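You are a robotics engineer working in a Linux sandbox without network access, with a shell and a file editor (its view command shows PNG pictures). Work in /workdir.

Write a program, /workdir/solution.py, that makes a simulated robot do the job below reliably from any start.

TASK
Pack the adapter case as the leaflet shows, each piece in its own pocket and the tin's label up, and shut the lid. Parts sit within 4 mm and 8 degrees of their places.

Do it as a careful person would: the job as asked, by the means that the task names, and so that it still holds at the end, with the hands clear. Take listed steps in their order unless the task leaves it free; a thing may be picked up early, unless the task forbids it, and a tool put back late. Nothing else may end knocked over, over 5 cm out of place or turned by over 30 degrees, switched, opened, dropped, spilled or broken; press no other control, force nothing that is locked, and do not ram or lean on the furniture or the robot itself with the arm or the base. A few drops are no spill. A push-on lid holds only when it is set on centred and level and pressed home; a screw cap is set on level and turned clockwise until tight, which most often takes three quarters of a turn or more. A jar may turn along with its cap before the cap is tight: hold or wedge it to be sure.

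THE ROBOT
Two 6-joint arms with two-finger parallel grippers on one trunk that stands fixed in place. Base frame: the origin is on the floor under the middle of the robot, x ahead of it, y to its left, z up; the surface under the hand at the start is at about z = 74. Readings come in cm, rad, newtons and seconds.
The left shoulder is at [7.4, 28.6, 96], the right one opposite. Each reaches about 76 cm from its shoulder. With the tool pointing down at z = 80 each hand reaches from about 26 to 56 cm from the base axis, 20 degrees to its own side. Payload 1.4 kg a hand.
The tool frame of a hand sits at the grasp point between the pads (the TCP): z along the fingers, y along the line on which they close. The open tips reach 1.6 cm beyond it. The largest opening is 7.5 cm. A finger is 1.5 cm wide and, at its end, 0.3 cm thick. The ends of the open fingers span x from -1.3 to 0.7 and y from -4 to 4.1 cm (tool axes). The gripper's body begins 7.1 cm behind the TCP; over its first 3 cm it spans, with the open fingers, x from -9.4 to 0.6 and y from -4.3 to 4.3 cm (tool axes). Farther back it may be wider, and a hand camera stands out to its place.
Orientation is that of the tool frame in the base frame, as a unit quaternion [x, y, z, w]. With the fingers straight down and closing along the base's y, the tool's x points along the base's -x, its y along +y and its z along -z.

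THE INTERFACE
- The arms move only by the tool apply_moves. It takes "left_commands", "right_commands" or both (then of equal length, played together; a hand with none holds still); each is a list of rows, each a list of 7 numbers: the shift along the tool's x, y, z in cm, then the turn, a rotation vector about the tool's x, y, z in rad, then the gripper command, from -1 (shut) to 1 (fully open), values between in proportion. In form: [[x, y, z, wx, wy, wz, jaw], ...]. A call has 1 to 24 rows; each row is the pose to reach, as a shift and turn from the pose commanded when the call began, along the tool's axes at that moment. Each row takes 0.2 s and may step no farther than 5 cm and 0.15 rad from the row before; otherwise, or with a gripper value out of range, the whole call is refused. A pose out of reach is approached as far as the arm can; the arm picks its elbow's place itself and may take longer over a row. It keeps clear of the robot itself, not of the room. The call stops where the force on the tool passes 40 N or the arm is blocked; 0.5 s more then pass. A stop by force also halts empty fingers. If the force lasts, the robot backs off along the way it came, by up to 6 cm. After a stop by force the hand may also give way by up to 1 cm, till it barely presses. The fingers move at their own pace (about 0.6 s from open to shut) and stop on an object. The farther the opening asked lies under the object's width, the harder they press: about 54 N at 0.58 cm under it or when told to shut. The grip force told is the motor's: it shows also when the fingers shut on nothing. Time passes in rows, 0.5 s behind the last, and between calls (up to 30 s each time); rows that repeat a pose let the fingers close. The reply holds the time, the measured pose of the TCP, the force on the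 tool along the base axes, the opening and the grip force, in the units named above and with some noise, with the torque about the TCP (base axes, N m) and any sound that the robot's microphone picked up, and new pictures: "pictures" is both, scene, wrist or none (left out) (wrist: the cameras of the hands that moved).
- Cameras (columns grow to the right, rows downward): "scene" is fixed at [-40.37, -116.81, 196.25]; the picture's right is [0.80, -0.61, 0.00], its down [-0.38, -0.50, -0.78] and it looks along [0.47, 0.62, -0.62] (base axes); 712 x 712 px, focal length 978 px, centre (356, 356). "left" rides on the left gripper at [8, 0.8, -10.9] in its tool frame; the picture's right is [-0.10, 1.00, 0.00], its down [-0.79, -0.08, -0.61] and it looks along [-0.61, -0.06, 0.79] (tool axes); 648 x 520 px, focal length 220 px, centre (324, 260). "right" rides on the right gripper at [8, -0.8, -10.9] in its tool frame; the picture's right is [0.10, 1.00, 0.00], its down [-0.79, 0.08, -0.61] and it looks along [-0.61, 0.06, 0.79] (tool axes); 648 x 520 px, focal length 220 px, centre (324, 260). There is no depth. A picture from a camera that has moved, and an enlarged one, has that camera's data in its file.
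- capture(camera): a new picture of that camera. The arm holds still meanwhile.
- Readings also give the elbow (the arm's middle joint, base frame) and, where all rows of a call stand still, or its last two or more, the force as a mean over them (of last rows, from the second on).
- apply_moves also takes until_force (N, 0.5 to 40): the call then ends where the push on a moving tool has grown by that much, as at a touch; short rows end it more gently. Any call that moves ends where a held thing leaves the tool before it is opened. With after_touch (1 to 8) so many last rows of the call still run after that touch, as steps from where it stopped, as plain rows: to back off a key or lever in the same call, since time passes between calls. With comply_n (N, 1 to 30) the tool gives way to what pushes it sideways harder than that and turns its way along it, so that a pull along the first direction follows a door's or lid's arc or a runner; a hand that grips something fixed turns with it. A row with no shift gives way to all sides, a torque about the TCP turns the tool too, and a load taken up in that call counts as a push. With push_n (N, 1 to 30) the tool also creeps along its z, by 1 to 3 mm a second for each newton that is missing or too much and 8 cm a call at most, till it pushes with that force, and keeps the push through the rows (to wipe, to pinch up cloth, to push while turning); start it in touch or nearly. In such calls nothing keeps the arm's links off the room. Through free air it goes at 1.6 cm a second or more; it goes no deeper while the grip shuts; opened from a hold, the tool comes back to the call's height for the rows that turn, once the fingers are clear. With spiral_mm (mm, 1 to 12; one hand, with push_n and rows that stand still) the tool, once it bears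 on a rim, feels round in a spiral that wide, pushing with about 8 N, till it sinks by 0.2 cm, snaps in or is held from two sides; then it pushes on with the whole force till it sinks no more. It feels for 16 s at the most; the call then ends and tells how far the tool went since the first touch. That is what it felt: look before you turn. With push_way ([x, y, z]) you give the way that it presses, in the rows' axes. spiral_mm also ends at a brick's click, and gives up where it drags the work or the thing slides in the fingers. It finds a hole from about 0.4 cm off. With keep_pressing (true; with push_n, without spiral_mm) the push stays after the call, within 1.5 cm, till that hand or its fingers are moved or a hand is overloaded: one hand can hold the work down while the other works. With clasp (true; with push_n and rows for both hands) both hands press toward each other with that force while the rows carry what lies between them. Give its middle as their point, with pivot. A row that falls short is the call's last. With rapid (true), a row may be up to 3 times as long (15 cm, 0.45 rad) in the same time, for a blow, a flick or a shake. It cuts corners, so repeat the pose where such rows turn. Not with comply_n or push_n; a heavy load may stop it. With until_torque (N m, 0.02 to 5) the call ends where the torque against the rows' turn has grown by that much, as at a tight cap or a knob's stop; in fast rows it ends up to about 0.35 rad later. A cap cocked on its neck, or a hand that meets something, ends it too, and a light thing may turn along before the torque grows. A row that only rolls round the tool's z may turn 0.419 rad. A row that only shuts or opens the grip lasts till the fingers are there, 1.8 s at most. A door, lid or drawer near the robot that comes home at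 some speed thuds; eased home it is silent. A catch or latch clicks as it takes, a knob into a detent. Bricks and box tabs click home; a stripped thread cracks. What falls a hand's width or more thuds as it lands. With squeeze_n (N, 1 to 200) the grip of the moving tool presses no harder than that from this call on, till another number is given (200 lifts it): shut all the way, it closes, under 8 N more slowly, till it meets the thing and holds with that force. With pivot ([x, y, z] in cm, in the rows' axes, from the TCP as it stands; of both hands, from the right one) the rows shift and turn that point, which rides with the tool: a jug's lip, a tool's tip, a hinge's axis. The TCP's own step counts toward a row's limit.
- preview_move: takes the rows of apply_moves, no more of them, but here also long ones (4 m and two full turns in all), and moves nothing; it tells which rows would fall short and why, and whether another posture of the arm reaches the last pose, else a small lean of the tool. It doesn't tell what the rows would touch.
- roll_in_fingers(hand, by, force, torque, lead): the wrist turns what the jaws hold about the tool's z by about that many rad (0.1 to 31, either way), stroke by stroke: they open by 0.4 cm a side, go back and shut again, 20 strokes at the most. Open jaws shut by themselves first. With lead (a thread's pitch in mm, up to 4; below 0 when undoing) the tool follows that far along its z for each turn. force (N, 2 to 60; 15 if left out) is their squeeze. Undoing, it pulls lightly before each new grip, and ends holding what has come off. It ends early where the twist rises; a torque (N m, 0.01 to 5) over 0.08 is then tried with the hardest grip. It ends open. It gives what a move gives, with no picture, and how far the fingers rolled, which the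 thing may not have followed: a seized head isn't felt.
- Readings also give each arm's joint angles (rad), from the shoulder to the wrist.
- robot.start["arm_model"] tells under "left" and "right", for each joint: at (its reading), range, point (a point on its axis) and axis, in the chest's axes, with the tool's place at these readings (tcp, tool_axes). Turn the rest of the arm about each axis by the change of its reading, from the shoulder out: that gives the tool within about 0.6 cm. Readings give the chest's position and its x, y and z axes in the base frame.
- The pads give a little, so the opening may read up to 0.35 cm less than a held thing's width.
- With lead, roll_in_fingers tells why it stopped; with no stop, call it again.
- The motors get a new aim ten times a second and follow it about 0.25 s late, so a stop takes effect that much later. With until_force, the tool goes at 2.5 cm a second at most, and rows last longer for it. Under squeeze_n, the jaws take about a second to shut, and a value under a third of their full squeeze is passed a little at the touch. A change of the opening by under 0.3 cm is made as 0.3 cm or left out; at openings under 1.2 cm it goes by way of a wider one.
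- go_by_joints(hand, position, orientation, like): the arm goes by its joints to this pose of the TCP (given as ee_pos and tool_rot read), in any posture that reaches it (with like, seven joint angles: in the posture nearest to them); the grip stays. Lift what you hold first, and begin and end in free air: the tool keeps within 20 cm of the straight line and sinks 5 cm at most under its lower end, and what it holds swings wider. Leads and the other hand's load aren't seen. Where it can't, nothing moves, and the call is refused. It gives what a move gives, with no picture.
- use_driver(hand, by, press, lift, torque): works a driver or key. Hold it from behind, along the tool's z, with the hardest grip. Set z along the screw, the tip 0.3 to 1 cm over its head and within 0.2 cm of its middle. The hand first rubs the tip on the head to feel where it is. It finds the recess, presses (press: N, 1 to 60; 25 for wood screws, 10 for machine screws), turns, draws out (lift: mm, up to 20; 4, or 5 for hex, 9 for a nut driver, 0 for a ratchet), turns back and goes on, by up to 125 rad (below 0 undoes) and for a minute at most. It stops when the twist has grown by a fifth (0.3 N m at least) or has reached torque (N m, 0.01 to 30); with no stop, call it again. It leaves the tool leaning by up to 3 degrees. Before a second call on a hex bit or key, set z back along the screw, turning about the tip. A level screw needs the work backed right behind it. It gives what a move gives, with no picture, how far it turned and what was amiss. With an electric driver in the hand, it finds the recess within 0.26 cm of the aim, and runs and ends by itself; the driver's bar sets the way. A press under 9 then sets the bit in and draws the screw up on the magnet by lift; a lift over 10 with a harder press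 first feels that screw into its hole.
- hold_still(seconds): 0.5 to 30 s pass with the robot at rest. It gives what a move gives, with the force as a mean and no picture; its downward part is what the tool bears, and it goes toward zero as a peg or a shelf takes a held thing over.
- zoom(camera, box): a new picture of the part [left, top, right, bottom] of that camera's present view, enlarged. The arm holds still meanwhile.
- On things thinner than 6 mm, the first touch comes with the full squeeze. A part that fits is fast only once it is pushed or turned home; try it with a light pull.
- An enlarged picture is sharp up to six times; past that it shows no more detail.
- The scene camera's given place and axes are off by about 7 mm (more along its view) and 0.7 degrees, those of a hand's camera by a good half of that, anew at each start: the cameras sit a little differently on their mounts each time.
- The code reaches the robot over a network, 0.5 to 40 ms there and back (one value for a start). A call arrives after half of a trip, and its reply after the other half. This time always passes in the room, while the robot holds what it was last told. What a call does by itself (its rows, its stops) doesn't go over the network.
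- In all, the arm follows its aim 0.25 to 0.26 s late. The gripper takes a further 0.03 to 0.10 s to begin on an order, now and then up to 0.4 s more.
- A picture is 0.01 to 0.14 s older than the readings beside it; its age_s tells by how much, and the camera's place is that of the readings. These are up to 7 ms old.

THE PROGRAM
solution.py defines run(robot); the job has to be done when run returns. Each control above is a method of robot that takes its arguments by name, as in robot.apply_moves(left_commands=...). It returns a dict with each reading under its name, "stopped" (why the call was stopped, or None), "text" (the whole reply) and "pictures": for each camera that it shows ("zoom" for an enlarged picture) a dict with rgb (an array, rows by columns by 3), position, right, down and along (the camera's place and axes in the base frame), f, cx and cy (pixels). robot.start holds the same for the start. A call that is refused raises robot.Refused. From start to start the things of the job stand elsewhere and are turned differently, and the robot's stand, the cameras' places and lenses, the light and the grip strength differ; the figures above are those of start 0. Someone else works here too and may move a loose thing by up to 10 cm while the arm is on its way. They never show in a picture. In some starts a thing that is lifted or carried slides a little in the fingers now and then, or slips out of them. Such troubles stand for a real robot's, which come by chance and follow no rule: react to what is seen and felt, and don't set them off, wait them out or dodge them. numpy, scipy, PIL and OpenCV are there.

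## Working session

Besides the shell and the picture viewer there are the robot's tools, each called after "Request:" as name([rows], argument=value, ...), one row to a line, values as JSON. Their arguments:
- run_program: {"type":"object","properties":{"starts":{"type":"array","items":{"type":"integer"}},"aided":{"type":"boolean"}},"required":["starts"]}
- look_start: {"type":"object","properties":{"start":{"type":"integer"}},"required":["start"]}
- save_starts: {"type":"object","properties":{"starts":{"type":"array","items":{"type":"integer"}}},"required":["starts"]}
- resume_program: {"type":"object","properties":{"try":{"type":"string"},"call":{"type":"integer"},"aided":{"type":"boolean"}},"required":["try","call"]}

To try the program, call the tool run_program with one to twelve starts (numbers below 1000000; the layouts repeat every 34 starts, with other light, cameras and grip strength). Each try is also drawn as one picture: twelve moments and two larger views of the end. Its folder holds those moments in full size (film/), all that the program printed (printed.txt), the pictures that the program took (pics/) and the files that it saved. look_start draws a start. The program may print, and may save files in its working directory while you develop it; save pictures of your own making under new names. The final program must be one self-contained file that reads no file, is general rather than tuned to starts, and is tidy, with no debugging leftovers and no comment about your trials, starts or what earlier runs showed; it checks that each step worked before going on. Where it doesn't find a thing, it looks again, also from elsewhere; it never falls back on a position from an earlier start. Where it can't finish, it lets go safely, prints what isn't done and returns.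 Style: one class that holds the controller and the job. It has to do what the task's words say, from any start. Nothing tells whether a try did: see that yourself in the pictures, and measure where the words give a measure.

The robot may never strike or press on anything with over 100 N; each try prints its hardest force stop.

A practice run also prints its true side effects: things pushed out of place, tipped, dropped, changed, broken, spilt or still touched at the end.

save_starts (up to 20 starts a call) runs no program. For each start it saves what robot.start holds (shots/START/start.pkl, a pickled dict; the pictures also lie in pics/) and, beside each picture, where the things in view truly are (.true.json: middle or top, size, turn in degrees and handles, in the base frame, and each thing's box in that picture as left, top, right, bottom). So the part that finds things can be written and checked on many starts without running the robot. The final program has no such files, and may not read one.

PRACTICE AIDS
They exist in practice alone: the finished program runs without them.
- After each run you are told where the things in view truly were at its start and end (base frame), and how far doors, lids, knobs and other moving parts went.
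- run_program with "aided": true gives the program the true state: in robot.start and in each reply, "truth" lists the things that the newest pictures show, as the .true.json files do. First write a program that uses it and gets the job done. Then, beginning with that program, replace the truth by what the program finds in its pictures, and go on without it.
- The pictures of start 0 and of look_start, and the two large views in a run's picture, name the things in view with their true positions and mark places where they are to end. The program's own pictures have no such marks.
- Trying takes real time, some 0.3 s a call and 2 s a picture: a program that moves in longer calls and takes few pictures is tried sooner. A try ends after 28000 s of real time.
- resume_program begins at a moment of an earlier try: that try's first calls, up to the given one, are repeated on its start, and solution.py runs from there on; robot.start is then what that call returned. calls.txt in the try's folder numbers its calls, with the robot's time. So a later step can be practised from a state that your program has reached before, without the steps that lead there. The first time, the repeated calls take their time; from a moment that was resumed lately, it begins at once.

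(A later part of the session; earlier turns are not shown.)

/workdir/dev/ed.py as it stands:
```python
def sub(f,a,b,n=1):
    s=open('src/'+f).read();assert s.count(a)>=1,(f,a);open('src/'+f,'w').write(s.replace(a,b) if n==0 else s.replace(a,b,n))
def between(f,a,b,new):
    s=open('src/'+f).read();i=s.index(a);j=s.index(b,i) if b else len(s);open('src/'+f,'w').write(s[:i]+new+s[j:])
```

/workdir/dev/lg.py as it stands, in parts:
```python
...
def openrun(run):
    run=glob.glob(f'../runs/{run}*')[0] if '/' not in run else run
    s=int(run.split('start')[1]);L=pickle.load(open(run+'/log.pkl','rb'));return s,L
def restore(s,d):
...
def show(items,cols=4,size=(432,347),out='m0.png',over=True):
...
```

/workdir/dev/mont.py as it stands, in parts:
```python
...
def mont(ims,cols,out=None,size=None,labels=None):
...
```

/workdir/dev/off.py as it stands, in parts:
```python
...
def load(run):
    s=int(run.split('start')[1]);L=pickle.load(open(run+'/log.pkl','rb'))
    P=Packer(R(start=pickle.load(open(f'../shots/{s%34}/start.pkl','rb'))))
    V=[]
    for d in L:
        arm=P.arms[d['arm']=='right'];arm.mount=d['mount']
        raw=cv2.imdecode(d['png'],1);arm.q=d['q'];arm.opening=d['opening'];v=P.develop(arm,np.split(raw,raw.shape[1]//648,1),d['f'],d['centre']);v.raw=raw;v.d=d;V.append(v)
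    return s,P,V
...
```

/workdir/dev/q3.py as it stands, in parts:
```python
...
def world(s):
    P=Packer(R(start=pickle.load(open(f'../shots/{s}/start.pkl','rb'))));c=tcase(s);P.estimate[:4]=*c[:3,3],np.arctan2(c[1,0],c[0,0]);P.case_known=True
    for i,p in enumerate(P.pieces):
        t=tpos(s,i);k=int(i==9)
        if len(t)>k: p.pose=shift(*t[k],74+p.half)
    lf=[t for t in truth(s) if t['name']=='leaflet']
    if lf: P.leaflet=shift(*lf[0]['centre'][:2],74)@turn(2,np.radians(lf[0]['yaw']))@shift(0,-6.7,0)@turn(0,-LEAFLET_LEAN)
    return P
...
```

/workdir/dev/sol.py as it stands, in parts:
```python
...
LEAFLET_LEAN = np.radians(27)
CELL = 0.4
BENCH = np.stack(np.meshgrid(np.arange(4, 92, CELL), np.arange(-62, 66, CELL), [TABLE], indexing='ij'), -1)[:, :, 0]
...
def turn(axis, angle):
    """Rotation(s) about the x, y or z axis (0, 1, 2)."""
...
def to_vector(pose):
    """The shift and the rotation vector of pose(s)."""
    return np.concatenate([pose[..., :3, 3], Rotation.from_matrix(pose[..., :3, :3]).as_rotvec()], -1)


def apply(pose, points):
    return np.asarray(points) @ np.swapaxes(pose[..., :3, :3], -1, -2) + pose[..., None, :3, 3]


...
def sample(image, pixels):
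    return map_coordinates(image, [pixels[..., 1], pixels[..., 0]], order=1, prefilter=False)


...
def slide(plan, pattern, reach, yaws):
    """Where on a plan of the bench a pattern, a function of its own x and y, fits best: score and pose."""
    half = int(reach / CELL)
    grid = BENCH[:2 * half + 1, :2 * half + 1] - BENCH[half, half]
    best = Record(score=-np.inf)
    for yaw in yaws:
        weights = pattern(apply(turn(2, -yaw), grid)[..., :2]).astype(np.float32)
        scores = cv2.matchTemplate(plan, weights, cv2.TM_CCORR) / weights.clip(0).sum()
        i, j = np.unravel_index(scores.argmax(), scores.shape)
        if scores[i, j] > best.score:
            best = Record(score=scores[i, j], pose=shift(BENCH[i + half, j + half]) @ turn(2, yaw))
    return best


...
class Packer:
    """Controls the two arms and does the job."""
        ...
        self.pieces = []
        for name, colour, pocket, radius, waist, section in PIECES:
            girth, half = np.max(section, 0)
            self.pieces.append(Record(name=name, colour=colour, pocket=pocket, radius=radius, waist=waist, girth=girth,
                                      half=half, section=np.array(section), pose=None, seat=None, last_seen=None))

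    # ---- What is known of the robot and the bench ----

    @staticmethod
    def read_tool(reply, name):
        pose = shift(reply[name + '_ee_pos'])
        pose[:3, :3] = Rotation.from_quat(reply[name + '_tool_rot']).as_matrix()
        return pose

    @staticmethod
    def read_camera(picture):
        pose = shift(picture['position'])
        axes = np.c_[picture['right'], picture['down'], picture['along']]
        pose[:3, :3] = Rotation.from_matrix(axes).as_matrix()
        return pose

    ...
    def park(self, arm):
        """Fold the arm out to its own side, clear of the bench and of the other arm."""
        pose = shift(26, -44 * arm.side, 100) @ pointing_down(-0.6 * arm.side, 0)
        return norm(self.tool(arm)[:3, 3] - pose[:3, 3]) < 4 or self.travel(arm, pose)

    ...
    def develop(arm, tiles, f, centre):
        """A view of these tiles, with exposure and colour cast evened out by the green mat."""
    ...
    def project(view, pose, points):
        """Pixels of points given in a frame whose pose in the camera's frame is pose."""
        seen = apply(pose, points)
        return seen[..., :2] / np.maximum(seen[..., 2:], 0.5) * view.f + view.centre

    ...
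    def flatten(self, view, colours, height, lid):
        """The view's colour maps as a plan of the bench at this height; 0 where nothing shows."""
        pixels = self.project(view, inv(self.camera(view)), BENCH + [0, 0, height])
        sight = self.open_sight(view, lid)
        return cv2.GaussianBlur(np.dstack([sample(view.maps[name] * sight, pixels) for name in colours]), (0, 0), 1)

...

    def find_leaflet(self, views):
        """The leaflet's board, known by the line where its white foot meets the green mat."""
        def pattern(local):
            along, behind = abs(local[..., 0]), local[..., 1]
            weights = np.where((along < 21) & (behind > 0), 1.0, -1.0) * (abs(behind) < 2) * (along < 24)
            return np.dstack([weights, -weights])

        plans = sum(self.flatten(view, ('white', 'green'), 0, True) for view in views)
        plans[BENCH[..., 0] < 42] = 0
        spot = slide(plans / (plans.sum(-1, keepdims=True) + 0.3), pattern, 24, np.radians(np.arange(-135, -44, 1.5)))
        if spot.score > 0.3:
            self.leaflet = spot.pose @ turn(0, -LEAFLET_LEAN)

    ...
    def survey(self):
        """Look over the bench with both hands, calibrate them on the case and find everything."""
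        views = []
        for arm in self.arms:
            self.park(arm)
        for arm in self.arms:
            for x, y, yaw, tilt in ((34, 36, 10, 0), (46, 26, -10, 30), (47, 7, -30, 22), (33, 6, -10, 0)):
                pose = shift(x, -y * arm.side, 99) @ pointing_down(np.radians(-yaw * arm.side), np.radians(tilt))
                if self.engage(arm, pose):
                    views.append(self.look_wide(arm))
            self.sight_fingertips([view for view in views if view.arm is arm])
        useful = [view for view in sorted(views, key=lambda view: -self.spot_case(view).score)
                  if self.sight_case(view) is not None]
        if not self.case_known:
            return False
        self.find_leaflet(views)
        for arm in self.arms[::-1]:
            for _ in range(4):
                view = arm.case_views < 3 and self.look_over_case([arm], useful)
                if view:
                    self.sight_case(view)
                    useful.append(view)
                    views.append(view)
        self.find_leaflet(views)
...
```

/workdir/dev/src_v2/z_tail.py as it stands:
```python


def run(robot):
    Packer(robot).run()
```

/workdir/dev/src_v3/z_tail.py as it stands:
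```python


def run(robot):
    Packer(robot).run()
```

```bash
cd /workdir/dev; cat > s9.py <<'E'
from lg import *
ims=[];lab=[]
for run in sys.argv[1:]:
    s,L=openrun(run);lf=L[-1]['leaflet'];pic=pickle.load(open(f'../shots/{s%34}/start.pkl','rb'))['pictures']['scene']
    im=pic['rgb'][...,::-1].copy();cam=Packer.read_camera(pic);v=R(f=pic['f'],centre=np.array([pic['cx'],pic['cy']]))
    if lf is not None:
        u=Packer.project(v,inv(cam)@lf,[(-21,0,0),(21,0,0),(21,0,29.7),(-21,0,29.7)]);cv2.polylines(im,[u.astype(np.int32)],True,(0,0,255),2)
    ims.append(im[100:620,250:]);lab.append(run)
mont(ims,5,'m0.png',(340,383),lab)
E
python s9.py 024_start69 022_start35 022_start43 022_start57 022_start61 022_start63 022_start65 021_start12 021_start19 024_start50
```

```text
(no output)
```

View /workdir/dev/m0.png

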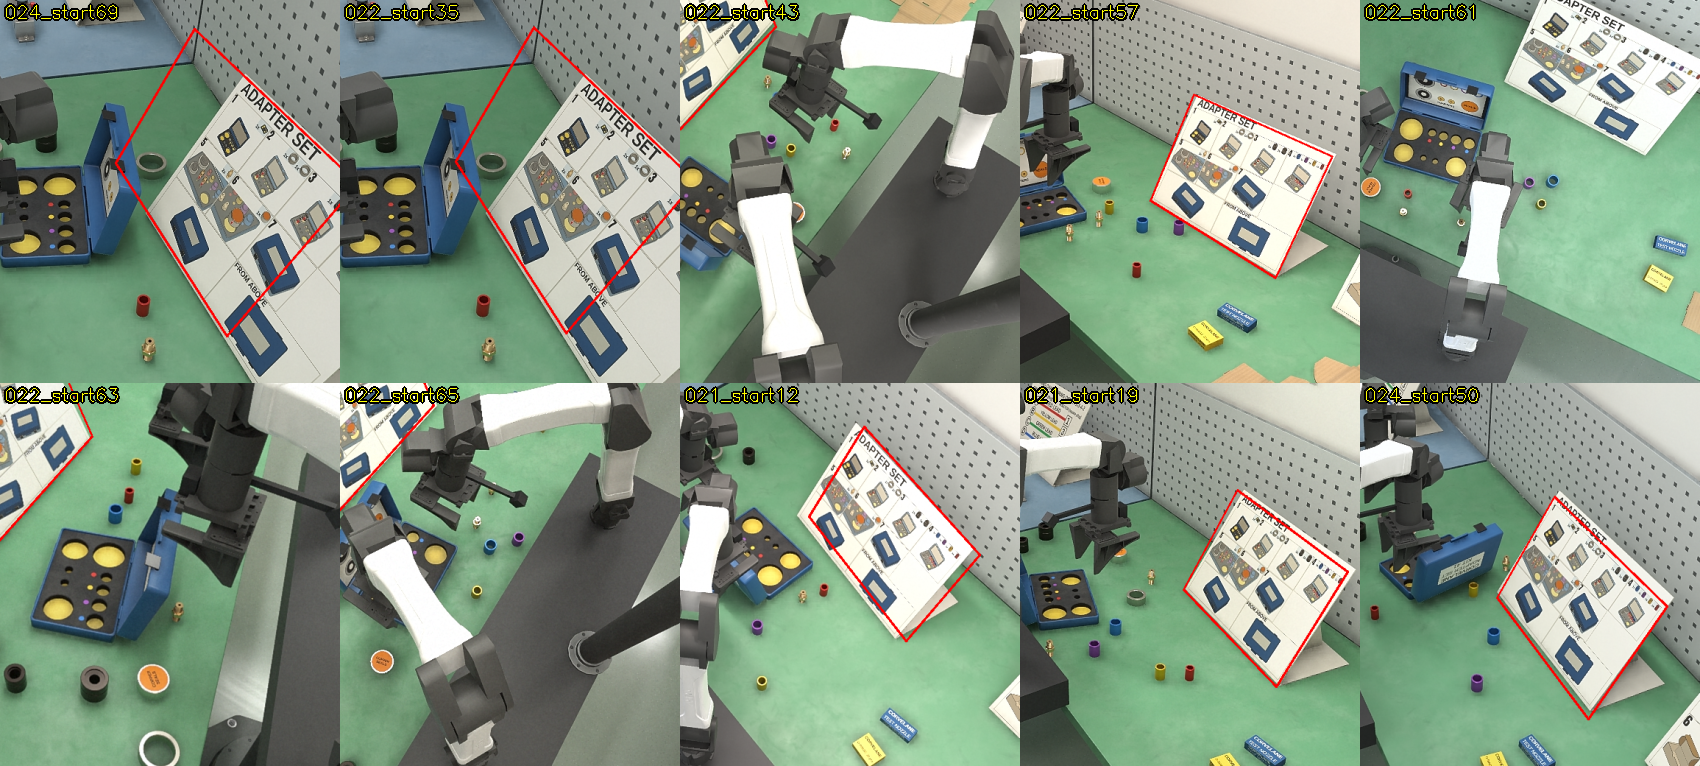

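```bash
cd /workdir/dev; cat > s10.py <<'E'
from lg import *
def survey_views(run):
    s,L=openrun(run);n=0
    while L[n]['tag']=='wide' and L[n]['piece'] is None: n+=1
    P,_,_=restore(s,L[n]);vs=[]
    for d in L[:n]:
        Q,v,_=restore(s,d);a=P.arms[d['arm']=='right'];a.mount=v.arm.mount;a.home,a.home_point=v.arm.home,v.arm.home_point;v.arm=a;vs.append(v)
    return P,vs
if __name__=='__main__':
  ims=[];lab=[]
  for run in sys.argv[1:]:
    P,vs=survey_views(run);P.leaflet=None
    plans=sum(P.flatten(v,('white','green'),0,True) for v in vs);pl=plans/(plans.sum(-1,keepdims=True)+0.3)
    P.find_leaflet(vs);im=(np.dstack([pl[...,0],pl.sum(-1),pl[...,0]])*255).astype(np.uint8);im=cv2.resize(im,None,fx=2,fy=2)
    u=(apply(P.leaflet,[(-21,0,0),(21,0,0)])-BENCH[0,0])[:,1::-1]/CELL*2;cv2.polylines(im,[u.astype(np.int32)],False,(0,0,255),1)
    ims.append(im[::-1,::-1][:260].copy());lab.append(run+str(P.leaflet[:2,3].round(0)))
  mont(ims,2,'m0.png',(640,260),lab)
E
python s10.py 024_start69 022_start61 021_start12 022_start65
```

```text
Traceback (most recent call last):
  File "/workdir/dev/s10.py", line 15, in <module>
    u=(apply(P.leaflet,[(-21,0,0),(21,0,0)])-BENCH[0,0])[:,1::-1]/CELL*2;cv2.polylines(im,[u.astype(np.int32)],False,(0,0,255),1)
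       ~~~~~^^^^^^^^^^^^^^^^^^^^^^^^^^^^^^^^
  File "/workdir/dev/sol.py", line 121, in apply
    return np.asarray(points) @ np.swapaxes(pose[..., :3, :3], -1, -2) + pose[..., None, :3, 3]
                                            ~~~~^^^^^^^^^^^^^
TypeError: 'NoneType' object is not subscriptable
```

View /workdir/dev/m0.png

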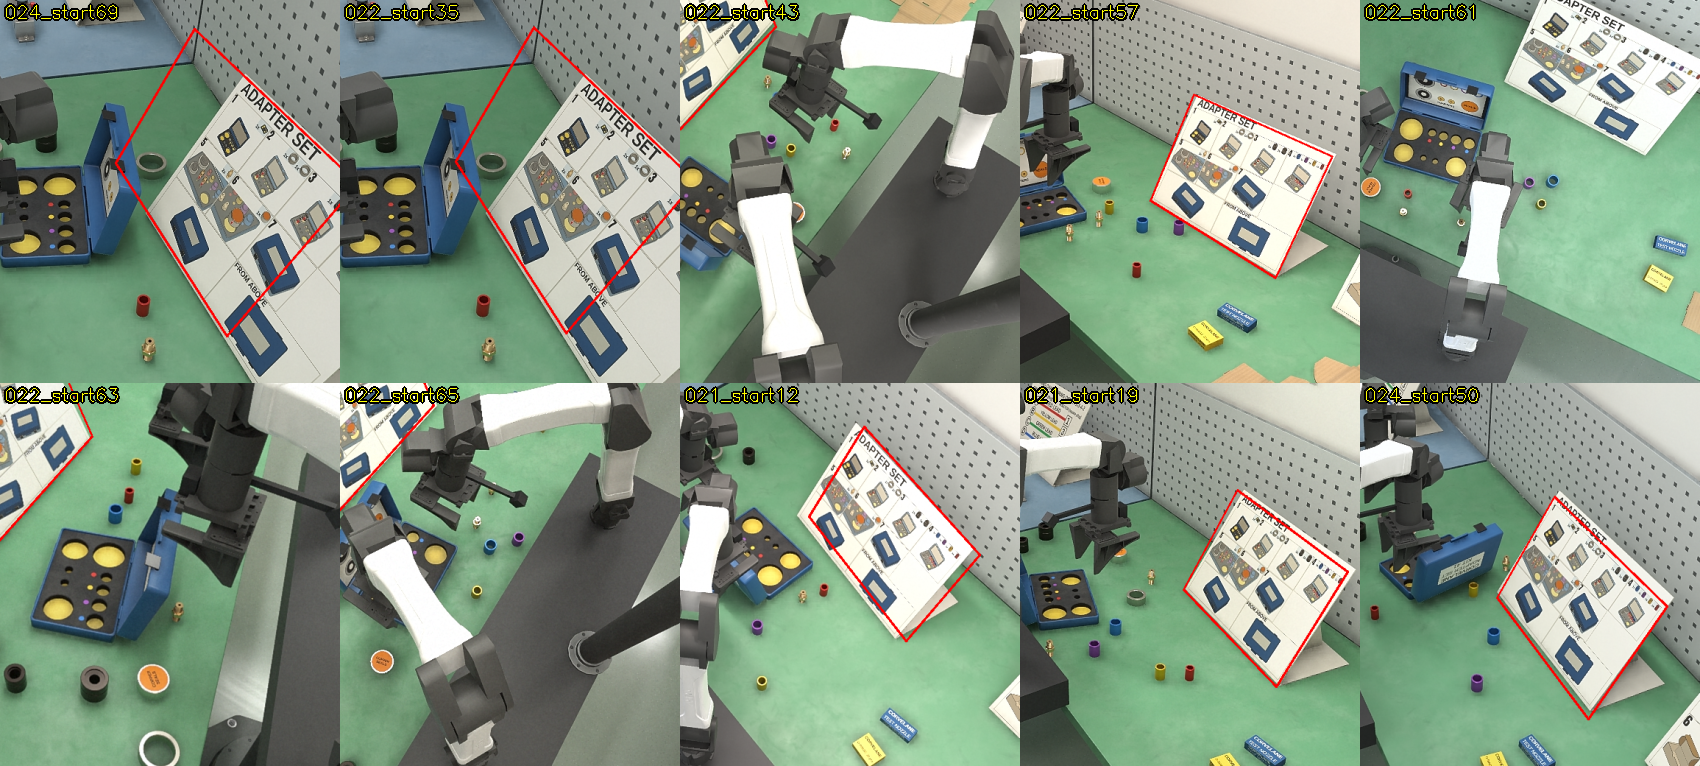

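```bash
cd /workdir/dev; python - <<'E'
from ed import *
between('f_pieces.py','''    def find_leaflet(self, views):''','''    @staticmethod
    def probes''','''    def find_leaflet(self, scene, views):
        """The leaflet's board, known by the line where its white foot meets the green mat.

        The scene camera's picture fills in what the hands' views don't show.
        """
        def pattern(local):
            along, behind = abs(local[..., 0]), local[..., 1]
            weights = np.where((along < 21) & (behind > 0), 1.0, -1.0) * (abs(behind) < 2) * (along < 24)
            return np.dstack([weights, -weights])

        overview = self.develop(Record(q=None, opening=None, gain=1.0), [scene['rgb']], scene['f'], (scene['cx'], scene['cy']))
        pixels = self.project(overview, inv(self.read_camera(scene)), BENCH)
        plans = np.dstack([sample(overview.maps[name], pixels) for name in ('white', 'green')]) * np.float32(0.6)
        plans += sum(self.flatten(view, ('white', 'green'), 0, True) for view in views)
        plans[BENCH[..., 0] < 42] = 0
        spot = slide(plans / (plans.sum(-1, keepdims=True) + 0.3), pattern, 24, np.radians(np.arange(-135, -44, 1.5)))
        if spot.score > 0.25:
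            self.leaflet = spot.pose @ turn(0, -LEAFLET_LEAN)

''')
sub('g_survey.py','self.find_leaflet(views)','self.find_leaflet(scene, views)',0)
sub('g_survey.py','''            self.park(arm)
''','''            self.park(arm)
        scene = self.robot.capture(camera='scene')['pictures']['scene']
''')
E
./build.sh hook_log.py; cat > s11.py <<'E'
from s10 import *
from q3 import world
import sol
sl=sol.slide
def spy(*a):
    r=sl(*a);spy.s=r.score;return r
sol.slide=spy
def err(P,s):
    t=world(s%34).leaflet
    if P.leaflet is None: return None
    if t is None: return 'at',P.leaflet[:2,3].round(0),round(spy.s,2)
    d=to_vector(inv(t@turn(0,LEAFLET_LEAN))@P.leaflet@turn(0,LEAFLET_LEAN));return d[:2].round(1),int(np.degrees(d[5])),round(spy.s,2)
sc=lambda s:pickle.load(open(f'../shots/{s%34}/start.pkl','rb'))['pictures']['scene']
for s in range(34):
    P=world(s);P.leaflet=None;P.find_leaflet(sc(s),[]);print(s,err(P,s),end='; ')
print()
for run in sorted(glob.glob('../runs/02[0-4]*')):
    P,vs=survey_views(run);s=int(run.split('start')[1]);old=err(P,s);P.leaflet=None;P.find_leaflet(sc(s),vs);print(run[8:],old and old[:2],'->',err(P,s))
E
python s11.py | sed 's/np.float32//g; s/array//g'
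```

```text
1659 ../solution.py
0 ('at', ([ 65., -27.]), (0.63)); 1 ('at', ([ 68., -12.]), (0.37)); 2 ('at', ([ 64., -36.]), (0.58)); 3 (([-1. , -5.3]), 0, (0.61)); 4 ('at', ([ 64., -34.]), (0.62)); 5 ('at', ([ 68., -34.]), (0.43)); 6 (([-0.4, -2.2]), 1, (0.59)); 7 ('at', ([ 68., -12.]), (0.4)); 8 ('at', ([ 65., -19.]), (0.46)); 9 ('at', ([ 68., -18.]), (0.35)); 10 ('at', ([ 58., -28.]), (0.59)); 11 (([-1. , -3.2]), 0, (0.56)); 12 ('at', ([ 61., -12.]), (0.58)); 13 ('at', ([ 64., -22.]), (0.56)); 14 ('at', ([ 68., -14.]), (0.26)); 15 ('at', ([ 62., -28.]), (0.6)); 16 (([-2.1, -1.9]), -1, (0.59)); 17 (([ 1.4, -3.9]), 0, (0.58)); 18 (([ 0.5, -3.4]), 0, (0.57)); 19 ('at', ([ 64., -35.]), (0.61)); 20 ('at', ([ 64., -22.]), (0.57)); 21 (([ 0.5, -5. ]), 0, (0.61)); 22 ('at', ([ 67., -36.]), (0.6)); 23 ('at', ([ 68., -28.]), (0.56)); 24 ('at', ([ 68., -19.]), (0.46)); 25 ('at', ([ 68., -34.]), (0.48)); 26 ('at', ([ 68., -31.]), (0.52)); 27 None; 28 ('at', ([68., -6.]), (0.25)); 29 (([-0.4, -2.5]), 1, (0.61)); 30 ('at', ([ 67., -15.]), (0.55)); 31 (([ 0.5, -2.8]), -2, (0.45)); 32 ('at', ([ 64., -20.]), (0.59)); 33 ('at', ([68.,  2.]), (0.27)); 
020_start13 ('at', ([ 64., -21.])) -> ('at', ([ 64., -21.]), (0.75))
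020_start19 ('at', ([ 64., -34.])) -> ('at', ([ 64., -35.]), (0.75))
020_start2 ('at', ([ 63., -36.])) -> ('at', ([ 63., -36.]), (0.7))
021_start12 ('at', ([ 63., -14.])) -> ('at', ([ 63., -13.]), (0.66))
021_start19 ('at', ([ 64., -35.])) -> ('at', ([ 64., -35.]), (0.75))
021_start2 ('at', ([ 63., -36.])) -> ('at', ([ 64., -36.]), (0.72))
022_start35 ('at', ([68., -8.])) -> ('at', ([ 68., -10.]), (0.4))
022_start43 ('at', ([ 68., -28.])) -> ('at', ([ 68., -28.]), (0.6))
022_start57 ('at', ([ 68., -29.])) -> ('at', ([ 68., -28.]), (0.73))
022_start61 None -> None
022_start63 (([-0. , -2.4]), 1) -> (([-0. , -2.4]), 1, (0.78))
022_start65 (([ 0. , -2.4]), 0) -> (([ 0.4, -2.4]), 0, (0.71))
023_start50 (([-0.2, -3.1]), -1) -> (([-0.6, -2.7]), -1, (0.69))
023_start69 ('at', ([68., -8.])) -> ('at', ([ 68., -10.]), (0.4))
023_start91 ('at', ([ 68., -29.])) -> ('at', ([ 68., -28.]), (0.72))
023_start99 (([ 0. , -2.4]), 0) -> (([ 0.4, -2.4]), 0, (0.71))
024_start50 (([-0.2, -3.1]), -1) -> (([-0.6, -2.7]), -1, (0.68))
024_start69 ('at', ([68., -8.])) -> ('at', ([ 68., -10.]), (0.4))
```

```bash
cd /workdir/dev; ls; wc -l src/*.py; cat build.sh; cat ed.py
```

```text
G.pkl
a.txt
b.txt
b1.py
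build.sh
cal.pkl
e1.py
e2.py
ed.py
err.pkl
f1.py
f2.py
fit0.pkl
g1.py
hook_c2.py
hook_collect.py
hook_j.py
hook_log.py
hook_press.py
hook_pv.py
hook_w.py
j1.py
j2.py
k1.py
kin.py
lay.py
lay2.py
lg.py
m0.png
m1.png
mont.py
o1.py
off.py
p1.py
p2.py
p3.py
q1.py
q2.py
q3.py
q4.py
r1.py
r2.py
r3.py
r4.py
r5.py
r6.py
r7.py
s1.py
s10.py
s11.py
s2.py
s3.py
s4.py
s5.py
s6.py
s7.py
s8.py
s9.py
sol.py
sol_v1.py
src
src_v1
src_v2
src_v3
t1.py
t2.py
t3.py
t4.py
t5.py
t6.py
t7.py
t8.py
tr.sh
v0.py
  275 src/a_head.py
   97 src/b_init.py
  177 src/c_move.py
  147 src/d_see.py
  117 src/e_case.py
  148 src/f_pieces.py
  130 src/g_survey.py
  100 src/h_plan.py
  319 src/i_act.py
   68 src/j_job.py
    4 src/z_tail.py
 1582 total
#!/bin/bash
# build.sh [hook ...]: with hooks the dev logger runs
cd /workdir/dev
if [ -n "$1" ]; then cat src/[a-y]_*.py "$@" src/z_tail.py | sed 's/Packer(robot).run()/Packer(robot).dev_run()/' > ../solution.py
else cat src/[a-y]_*.py src/z_tail.py > ../solution.py; fi
cp ../solution.py sol.py
python -c "import sol" && wc -l ../solution.py
def sub(f,a,b,n=1):
    s=open('src/'+f).read();assert s.count(a)>=1,(f,a);open('src/'+f,'w').write(s.replace(a,b) if n==0 else s.replace(a,b,n))
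def between(f,a,b,new):
    s=open('src/'+f).read();i=s.index(a);j=s.index(b,i) if b else len(s);open('src/'+f,'w').write(s[:i]+new+s[j:])
```

```bash
cd /workdir/dev/src; cat a_head.py b_init.py
```

```text
"""Pack the adapter case as its leaflet shows and shut the lid.

Lengths are in cm and poses are 4x4 matrices. The arms' readings are off by degrees, so the
errors of joints and camera mounts are learnt from views of the case, and each grasp and each
insertion is steered by what the hand's own camera sees.
"""
from copy import copy
from heapq import heappop, heappush
from itertools import product
from operator import attrgetter
from types import SimpleNamespace as Record

import cv2
import numpy as np
from numpy.linalg import inv, norm
from scipy.ndimage import map_coordinates
from scipy.optimize import least_squares
from scipy.spatial.transform import Rotation

TABLE = 74.0
JOINT_LOW = np.array([-2.52, -0.60, 0.50, -1.47, 0.10, -2.00])
JOINT_HIGH = np.array([2.95, 2.00, 2.98, 1.47, 3.04, 2.00])
MAX_OPENING = 7.5
FINGERTIP = 1.6
SQUEEZE = 30.0
TILTS = np.radians([0, 8, -8, 15, -15, 22, -22, 29, -29, 35, 40, 44, 48, 51, 54])
LYING_TILTS = np.radians([-38, -41, -44, 50, 55, 60])
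SPINS = np.radians(np.arange(0, 360, 7.5))
STAND_OFF = 3.2
HOVER = 0.55
WIDE_CIRCLES, NARROW_CIRCLES = 0.6, 0.3
LIKELY, SURE = 0.33, 0.45  # shares of a piece's outline that agree with a picture

# The case's frame: origin in the middle of its underside, y toward the hinge.
FOAM, RIM, CHAMFER = 2.3, 2.6, 0.18
CASE_BOX = ((-11.5, -7.5, 0.0), (11.5, 7.5, RIM - 0.2))
CASE_ROOM = ((-11.5, -7.5, -1.0), (11.5, 7.5, 12.0))
GYRATION = 8.0  # the radius at which the bench's friction acts on the case
INNER_WALLS = (11.06, 7.07)
HINGE = (0.0, 7.55, 2.6)
LID_BOX = ((-11.5, -15.2, 0.0), (11.5, 0.0, 3.7))
LID_HOLLOW = ((-10.6, -14.8, -9.0), (10.6, -0.6, 2.5))
LID_OPEN, LID_UPRIGHT = np.radians([105, 76])
POCKETS = np.array([  # x, y, radius, height of the floor
    (-6.8, 3.0, 3.05, 1.05), (-6.8, -3.7, 2.55, 1.05),
    (-1.2, 3.6, 1.04, 0.9), (1.9, 3.6, 1.19, 0.9), (5.3, 3.6, 1.34, 0.9), (8.9, 3.6, 1.49, 0.9),
    (-1.4, -3.6, 0.735, 0.9), (1.8, -3.6, 0.735, 0.9), (7.4, -3.4, 2.655, 1.05)])
DOT_ROW, DOT_RADIUS = 1.2, 0.465
LEAFLET_BOX = ((-21.0, 0.0, 0.0), (21.0, 5.0, 29.7))
LEAFLET_LEAN = np.radians(27)
CELL = 0.4
BENCH = np.stack(np.meshgrid(np.arange(4, 92, CELL), np.arange(-62, 66, CELL), [TABLE], indexing='ij'), -1)[:, :, 0]
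MAT_COLOUR = np.array([0.46, 0.65, 0.50])
SHELF_BOX = ((-9.0, -45.5, 80.0), (15.2, 45.5, 86.7))
DRAWS = np.random.default_rng(0).normal(size=(500, 6))


def mirrored(upper):
    return upper + [(radius, -z) for radius, z in upper[::-1]]


def tube(radius, bore, top, chamfer):
    return mirrored([(radius, top - 0.085), (radius - 0.08, top), (bore + chamfer, top), (bore, top - chamfer)])


def hub(radius, top):
    return [(radius, top - 0.11), (radius - 0.095, top), (radius - 0.6, top), (radius - 0.6, top - 0.5),
            (0.9, top - 0.5), (0.9, -top), (radius - 0.05, -top), (radius, 0.05 - top)]


ADAPTER = mirrored([(1.1, 0.35), (0.89, 0.5), (0.6, 0.5), (0.7, 0.7), (0.7, 1.96), (0.62, 2.1), (0.24, 2.1)])
TIN = [(2.6, 0.4), (2.6, 1.18), (2.5, 1.3), (2.3, 1.3), (0, 1.3), (0, -1.3), (2.48, -1.3), (2.55, -1.22), (2.55, 0.4)]
# In the leaflet's order: name, colour, pocket, radius and height above the middle where it is gripped,
# and the section (radius, height above the middle) that it is turned to.
PIECES = (
    ('large ring', 'white', 0, 3.0, 0.65, tube(3.0, 2.3, 1.1, 0.1)),
    ('small ring', 'white', 1, 2.5, 0.65, tube(2.5, 1.8, 1.1, 0.1)),
    ('large hub', 'dark', 0, 2.25, 1.1, hub(2.235, 2.1)),
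    ('small hub', 'dark', 1, 1.75, 1.0, hub(1.725, 1.9)),
    ('red sleeve', 'red', 2, 1.0, 0.6, tube(1.0, 0.7, 1.6, 0.05)),
    ('yellow sleeve', 'yellow', 3, 1.15, 0.6, tube(1.15, 0.85, 1.6, 0.05)),
    ('purple sleeve', 'purple', 4, 1.3, 0.6, tube(1.3, 1.0, 1.6, 0.05)),
    ('blue sleeve', 'blue', 5, 1.45, 0.6, tube(1.45, 1.15, 1.6, 0.05)),
    ('first adapter', 'brass', 6, 0.7, 1.7, ADAPTER),
    ('second adapter', 'brass', 7, 0.7, 1.7, ADAPTER),
    ('tin', 'orange', 8, 2.6, 0.6, TIN))
by_score = attrgetter('score')


def turn(axis, angle):
    """Rotation(s) about the x, y or z axis (0, 1, 2)."""
    angle = np.asarray(angle, float)
    pose = np.zeros(angle.shape + (4, 4)) + np.eye(4)
    i, j = (axis + 1) % 3, (axis + 2) % 3
    pose[..., i, i] = pose[..., j, j] = np.cos(angle)
    pose[..., j, i], pose[..., i, j] = np.sin(angle), -np.sin(angle)
    return pose


def shift(*offset):
    """Translation(s), given as x, y, z or as one array."""
    offset = np.asarray(offset[0] if len(offset) == 1 else offset, float)
    pose = np.zeros(offset.shape[:-1] + (4, 4)) + np.eye(4)
    pose[..., :3, 3] = offset
    return pose


def to_pose(vector):
    """The pose(s) of a shift and a rotation vector."""
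    pose = shift(vector[..., :3])
    pose[..., :3, :3] = Rotation.from_rotvec(vector[..., 3:]).as_matrix()
    return pose


def to_vector(pose):
    """The shift and the rotation vector of pose(s)."""
    return np.concatenate([pose[..., :3, 3], Rotation.from_matrix(pose[..., :3, :3]).as_rotvec()], -1)


def apply(pose, points):
    return np.asarray(points) @ np.swapaxes(pose[..., :3, :3], -1, -2) + pose[..., None, :3, 3]


def unit(vectors):
    return vectors / (norm(vectors, axis=-1, keepdims=True) + 1e-12)


def circle(count):
    """Unit vectors evenly round the z axis."""
    angle = np.linspace(0, 2 * np.pi, count, endpoint=False)
    return np.c_[np.cos(angle), np.sin(angle), 0 * angle]


def corners(low, high):
    return np.array(np.meshgrid(*zip(low, high))).reshape(3, -1).T


def gap_beyond(excess):
    """Signed distance from a solid, given by how much points exceed each of its bounds."""
    return norm(np.maximum(excess, 0), axis=-1) + np.minimum(excess.max(-1), 0)


def box_gap(points, pose, low, high):
    local = apply(inv(pose), points)
    return gap_beyond(np.maximum(low - local, local - high))


def piece_gap(points, pose, piece):
    x, y, z = np.moveaxis(apply(inv(pose), points), -1, 0)
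    return gap_beyond(np.stack([np.hypot(x, y) - piece.girth, abs(z) - piece.half], -1))


def rims(piece, margin=0.0):
    """Points round both ends of the cylinder that encloses a piece."""
    return np.vstack([circle(14) * (piece.girth + margin) + [0, 0, end * (piece.half + margin)] for end in (-1, 1)])


def within_section(points, section):
    """Whether points lie in the solid that is turned to this section."""
    radius, z = norm(points[..., :2], axis=-1)[..., None], points[..., 2:]
    (r0, z0), (r1, z1) = section.T, np.roll(section, 1, 0).T
    return (((z0 > z) != (z1 > z)) & (radius < r0 + (r1 - r0) * (z - z0) / (z1 - z0 + 1e-12))).sum(-1) % 2 == 1


def arm_frames(side, q):
    """Frames of upper arm, forearm, wrist and tool; side is 1 for right and -1 for left."""
    upper = shift(6, -30 * side, 96) @ turn(2, side * q[..., 0]) @ shift(2, 0, 0) @ turn(1, q[..., 1])
    fore = upper @ shift(0, 0, 26.4) @ turn(1, q[..., 2])
    wrist = fore @ shift(-6, 0, 24.5) @ turn(1, q[..., 3]) @ shift(0, 0, 7.4)
    hand = wrist @ turn(0, side * (q[..., 4] - np.pi / 2)) @ turn(2, side * q[..., 5])
    return upper, fore, wrist, hand @ shift(4.4, 0, 16.63)


def arm_angles(side, tool):
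    """Joint angles for tool pose(s); out of reach, the elbow's comes out beyond its limit."""
    x, y, z = np.moveaxis((tool @ [-4.4, 0, -16.63, 1])[..., :3] - [6, -30 * side, 96], -1, 0)
    heading = np.arctan2(y, x)
    local = turn(2, -heading) @ tool
    pitch = np.arctan2(local[..., 0, 2], local[..., 2, 2]) % (2 * np.pi)
    out, up = np.hypot(x, y) - 2 - 7.4 * np.sin(pitch), z - 7.4 * np.cos(pitch)
    first, second = 26.4, np.hypot(6, 24.5)
    bend = np.arccos(np.clip((out**2 + up**2 - first**2 - second**2) / (2 * first * second), -1, 1))
    shoulder = np.arctan2(out, up) - np.arctan2(second * np.sin(bend), first + second * np.cos(bend))
    elbow = bend + np.arctan2(6, 24.5)
    return np.stack([side * heading, shoulder, elbow, pitch - shoulder - elbow,
                     np.pi / 2 - side * np.arcsin(np.clip(local[..., 1, 2], -1, 1)),
                     side * np.arctan2(local[..., 1, 0], local[..., 1, 1])], -1)


def within_limits(q):
    return ((q > JOINT_LOW) & (q < JOINT_HIGH)).all(-1)


def pointing_down(yaw, tilt):
    """Tool orientation(s): fingers down, leaning toward the heading yaw by tilt."""
    return turn(2, yaw) @ turn(1, np.pi - np.asarray(tilt))


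def hand_balls(side, opening):
    """Balls (x, y, z, radius) in the tool's frame that stand for fingers, body and camera."""
    balls = []
    for z, back, thick in ((1.4, -0.7, 0.34), (0.8, -1.2, 0.42), (0.1, -1.9, 0.55), (-0.7, -2.6, 0.7),
                           (-1.7, -3.6, 1.0), (-3.0, -5.4, 1.6), (-4.9, -9.4, 2.4)):
        count = int((0.65 - back) / max(thick, 0.7)) + 1
        for x in np.linspace(0.65 - thick / 2, back + thick / 2, count):
            balls += [(x, sign * (opening + thick) / 2, z, thick / 2) for sign in (-1, 1)]
    balls += [(x, y, -7, 1.2) for x in np.linspace(-8.4, -0.4, 5) for y in (-3.3, -1.1, 1.1, 3.3)]
    balls += [(-4.4, 0, z, 3.1) for z in (-10, -13, -16, -19)]
    balls += [(x, -0.5 * side, -11, 0.7) for x in (0, 1.5, 3, 4.5, 6)]
    return np.array(balls + [(-8, 0, -9, 1.7), (8, -0.8 * side, -10.9, 1.8)])


def ramp(value, low, high):
    """0 at low and 1 at high, linear between."""
    return np.clip((value - low) / (high - low), 0, 1)


def colour_maps(rgb):
    """For each colour of the job, how well each pixel fits it (0 to 1); and some plain contrasts."""
    hue, saturation, value = cv2.split(cv2.cvtColor(rgb, cv2.COLOR_RGB2HSV))
    red, green, blue = cv2.split(rgb)

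    def tone(middle, width, strong):
        off = abs((hue - middle + 180) % 360 - 180)
        return ramp(off, width + 8, width) * ramp(saturation, strong - 0.1, strong) * ramp(value, 0.08, 0.16)

    return {'green': tone(133, 32, 0.18) * ramp(value, 0.17, 0.25), 'red': tone(0, 12, 0.5),
            'orange': tone(25, 9, 0.45), 'yellow': tone(50, 12, 0.5), 'purple': tone(283, 24, 0.3),
            'blue': tone(208, 16, 0.5), 'brass': tone(45, 24, 0.22) * ramp(saturation, 0.8, 0.68),
            'dark': ramp(value, 0.42, 0.3) * ramp(value * saturation, 0.13, 0.08),
            'white': ramp(value, 0.4, 0.5) * ramp(green / (red + 0.01), 1.2, 1.08) * ramp(saturation, 0.3, 0.2),
            'yellowness': np.minimum(red, green) - blue, 'blueness': blue - red, 'brightness': value}


def edge_field(rgb):
    """The direction of the edge at each pixel, as a complex number of twice its angle and of size up to 1."""
    slope = sum((cv2.Sobel(plane, -1, 1, 0) + 1j * cv2.Sobel(plane, -1, 0, 1))**2 for plane in cv2.split(np.sqrt(rgb + 0.02)))
    return -slope / (abs(slope) + 0.012)


def sample(image, pixels):
    return map_coordinates(image, [pixels[..., 1], pixels[..., 0]], order=1, prefilter=False)


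def edge(contrast, points, outward, tangent=None):
    """Points of an outline, across which the map called contrast falls outward (None: any change counts)."""
    outward = np.broadcast_to(outward, points.shape)
    tangent = np.cross([0, 0, 1], outward) if tangent is None else np.broadcast_to(tangent, points.shape)
    return Record(contrast=contrast, points=points, outward=outward, tangent=tangent)


def joined(edges):
    return [np.vstack([getattr(part, key) for part in edges]) for key in ('points', 'outward', 'tangent')]


def slide(plan, pattern, reach, yaws):
    """Where on a plan of the bench a pattern, a function of its own x and y, fits best: score and pose."""
    half = int(reach / CELL)
    grid = BENCH[:2 * half + 1, :2 * half + 1] - BENCH[half, half]
    best = Record(score=-np.inf)
    for yaw in yaws:
        weights = pattern(apply(turn(2, -yaw), grid)[..., :2]).astype(np.float32)
        scores = cv2.matchTemplate(plan, weights, cv2.TM_CCORR) / weights.clip(0).sum()
        i, j = np.unravel_index(scores.argmax(), scores.shape)
        if scores[i, j] > best.score:
            best = Record(score=scores[i, j], pose=shift(BENCH[i + half, j + half]) @ turn(2, yaw))
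    return best


def frame_along(axis, toward):
    """Rotation(s) with z along axis and x as near as can be to toward."""
    y = unit(np.cross(axis, toward))
    return np.stack([np.cross(y, axis), y, np.broadcast_to(axis, y.shape)], -1)


class Packer:
    """Controls the two arms and does the job."""

    def __init__(self, robot):
        self.robot = robot
        self.arms = []
        for index, (name, side) in enumerate((('left', -1), ('right', 1))):
            tool = self.read_tool(robot.start, name)
            q = arm_angles(side, tool)
            self.arms.append(Record(
                name=name, side=side, aim=tool, q=q, lag=np.zeros(6), home=q, home_point=tool[:3, 3],
                opening=robot.start[name + '_opening'], jaw=1.0, held=None, gain=1.0, case_views=0,
                mount=inv(tool) @ self.read_camera(robot.start['pictures'][name]),
                errors=slice(4 + 15 * index, 19 + 15 * index)))
        # The estimate: the case's x, y, z and yaw; then for each arm the errors of its joints,
        # of the tool's place in the starting posture, and of the camera's mount.
        self.estimate = np.r_[45, 0, TABLE, 0, np.zeros(30)]
        arm_spread = [0.015] * 3 + [0.04] * 3 + [0.4] * 3 + [0.35] * 3 + [0.007] * 3
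        self.covariance = np.diag(np.r_[30, 30, 0.1, 3, arm_spread, arm_spread] ** 2)
        self.case_known = False
        self.lid_angle = LID_OPEN
        self.clicked = False
        self.leaflet = None
        self.pieces = []
        for name, colour, pocket, radius, waist, section in PIECES:
            girth, half = np.max(section, 0)
            self.pieces.append(Record(name=name, colour=colour, pocket=pocket, radius=radius, waist=waist, girth=girth,
                                      half=half, section=np.array(section), pose=None, seat=None, last_seen=None))

    # ---- What is known of the robot and the bench ----

    @staticmethod
    def read_tool(reply, name):
        pose = shift(reply[name + '_ee_pos'])
        pose[:3, :3] = Rotation.from_quat(reply[name + '_tool_rot']).as_matrix()
        return pose

    @staticmethod
    def read_camera(picture):
        pose = shift(picture['position'])
        axes = np.c_[picture['right'], picture['down'], picture['along']]
        pose[:3, :3] = Rotation.from_matrix(axes).as_matrix()
        return pose

    def errors(self, arm, estimate=None):
        """How far the arm's joints, its base and its camera's mount are off."""
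        joints, point, mount = np.split((self.estimate if estimate is None else estimate)[arm.errors], [6, 9])
        return joints, arm.home_point + point - arm_frames(arm.side, arm.home + joints)[-1][:3, 3], mount

    def frames(self, arm, q, estimate=None):
        """The true frames of the arm's links when its joints read q."""
        joints, base, _ = self.errors(arm, estimate)
        return [shift(base) @ frame for frame in arm_frames(arm.side, q + joints)]

    def solve(self, arm, tool):
        """The joint readings at which the tool truly has the given pose(s)."""
        joints, base, _ = self.errors(arm)
        return arm_angles(arm.side, shift(-base) @ tool) - joints

    def tool(self, arm):
        return self.frames(arm, arm.q)[-1]

    def mount(self, arm, estimate=None):
        """The camera's pose in the tool's frame."""
        return arm.mount @ to_pose(self.errors(arm, estimate)[2])

    def camera(self, view, estimate=None):
        return self.frames(view.arm, view.q, estimate)[-1] @ self.mount(view.arm, estimate)

    def case(self, estimate=None):
        estimate = self.estimate if estimate is None else estimate
        return shift(estimate[:3]) @ turn(2, estimate[3])

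    def lid(self, angle=None):
        return self.case() @ shift(HINGE) @ turn(0, -(self.lid_angle if angle is None else angle))

    def place_of(self, piece):
        """The pose of a piece that lies on the bench or in the case, else None."""
        return piece.pose if piece.seat is None else self.case() @ piece.seat

    def in_case(self, pose):
        return box_gap(pose[None, :3, 3], self.case(), *CASE_ROOM)[0] < 0

    def supposing(self, **state):
        """A twin for planning, in which some of what is known is replaced."""
        twin = copy(self)
        vars(twin).update(state)
        return twin

    def learn(self, misfit):
        """Blend a measurement, given as its misfit in standard deviations, into the estimate."""
        root = np.linalg.cholesky(self.covariance)
        result = least_squares(lambda step: np.r_[misfit(self.estimate + root @ step), step],
                               np.zeros(len(root)), method='lm')
        return (self.estimate + root @ result.x, root @ inv(result.jac.T @ result.jac) @ root.T,
                2 * result.cost)
```

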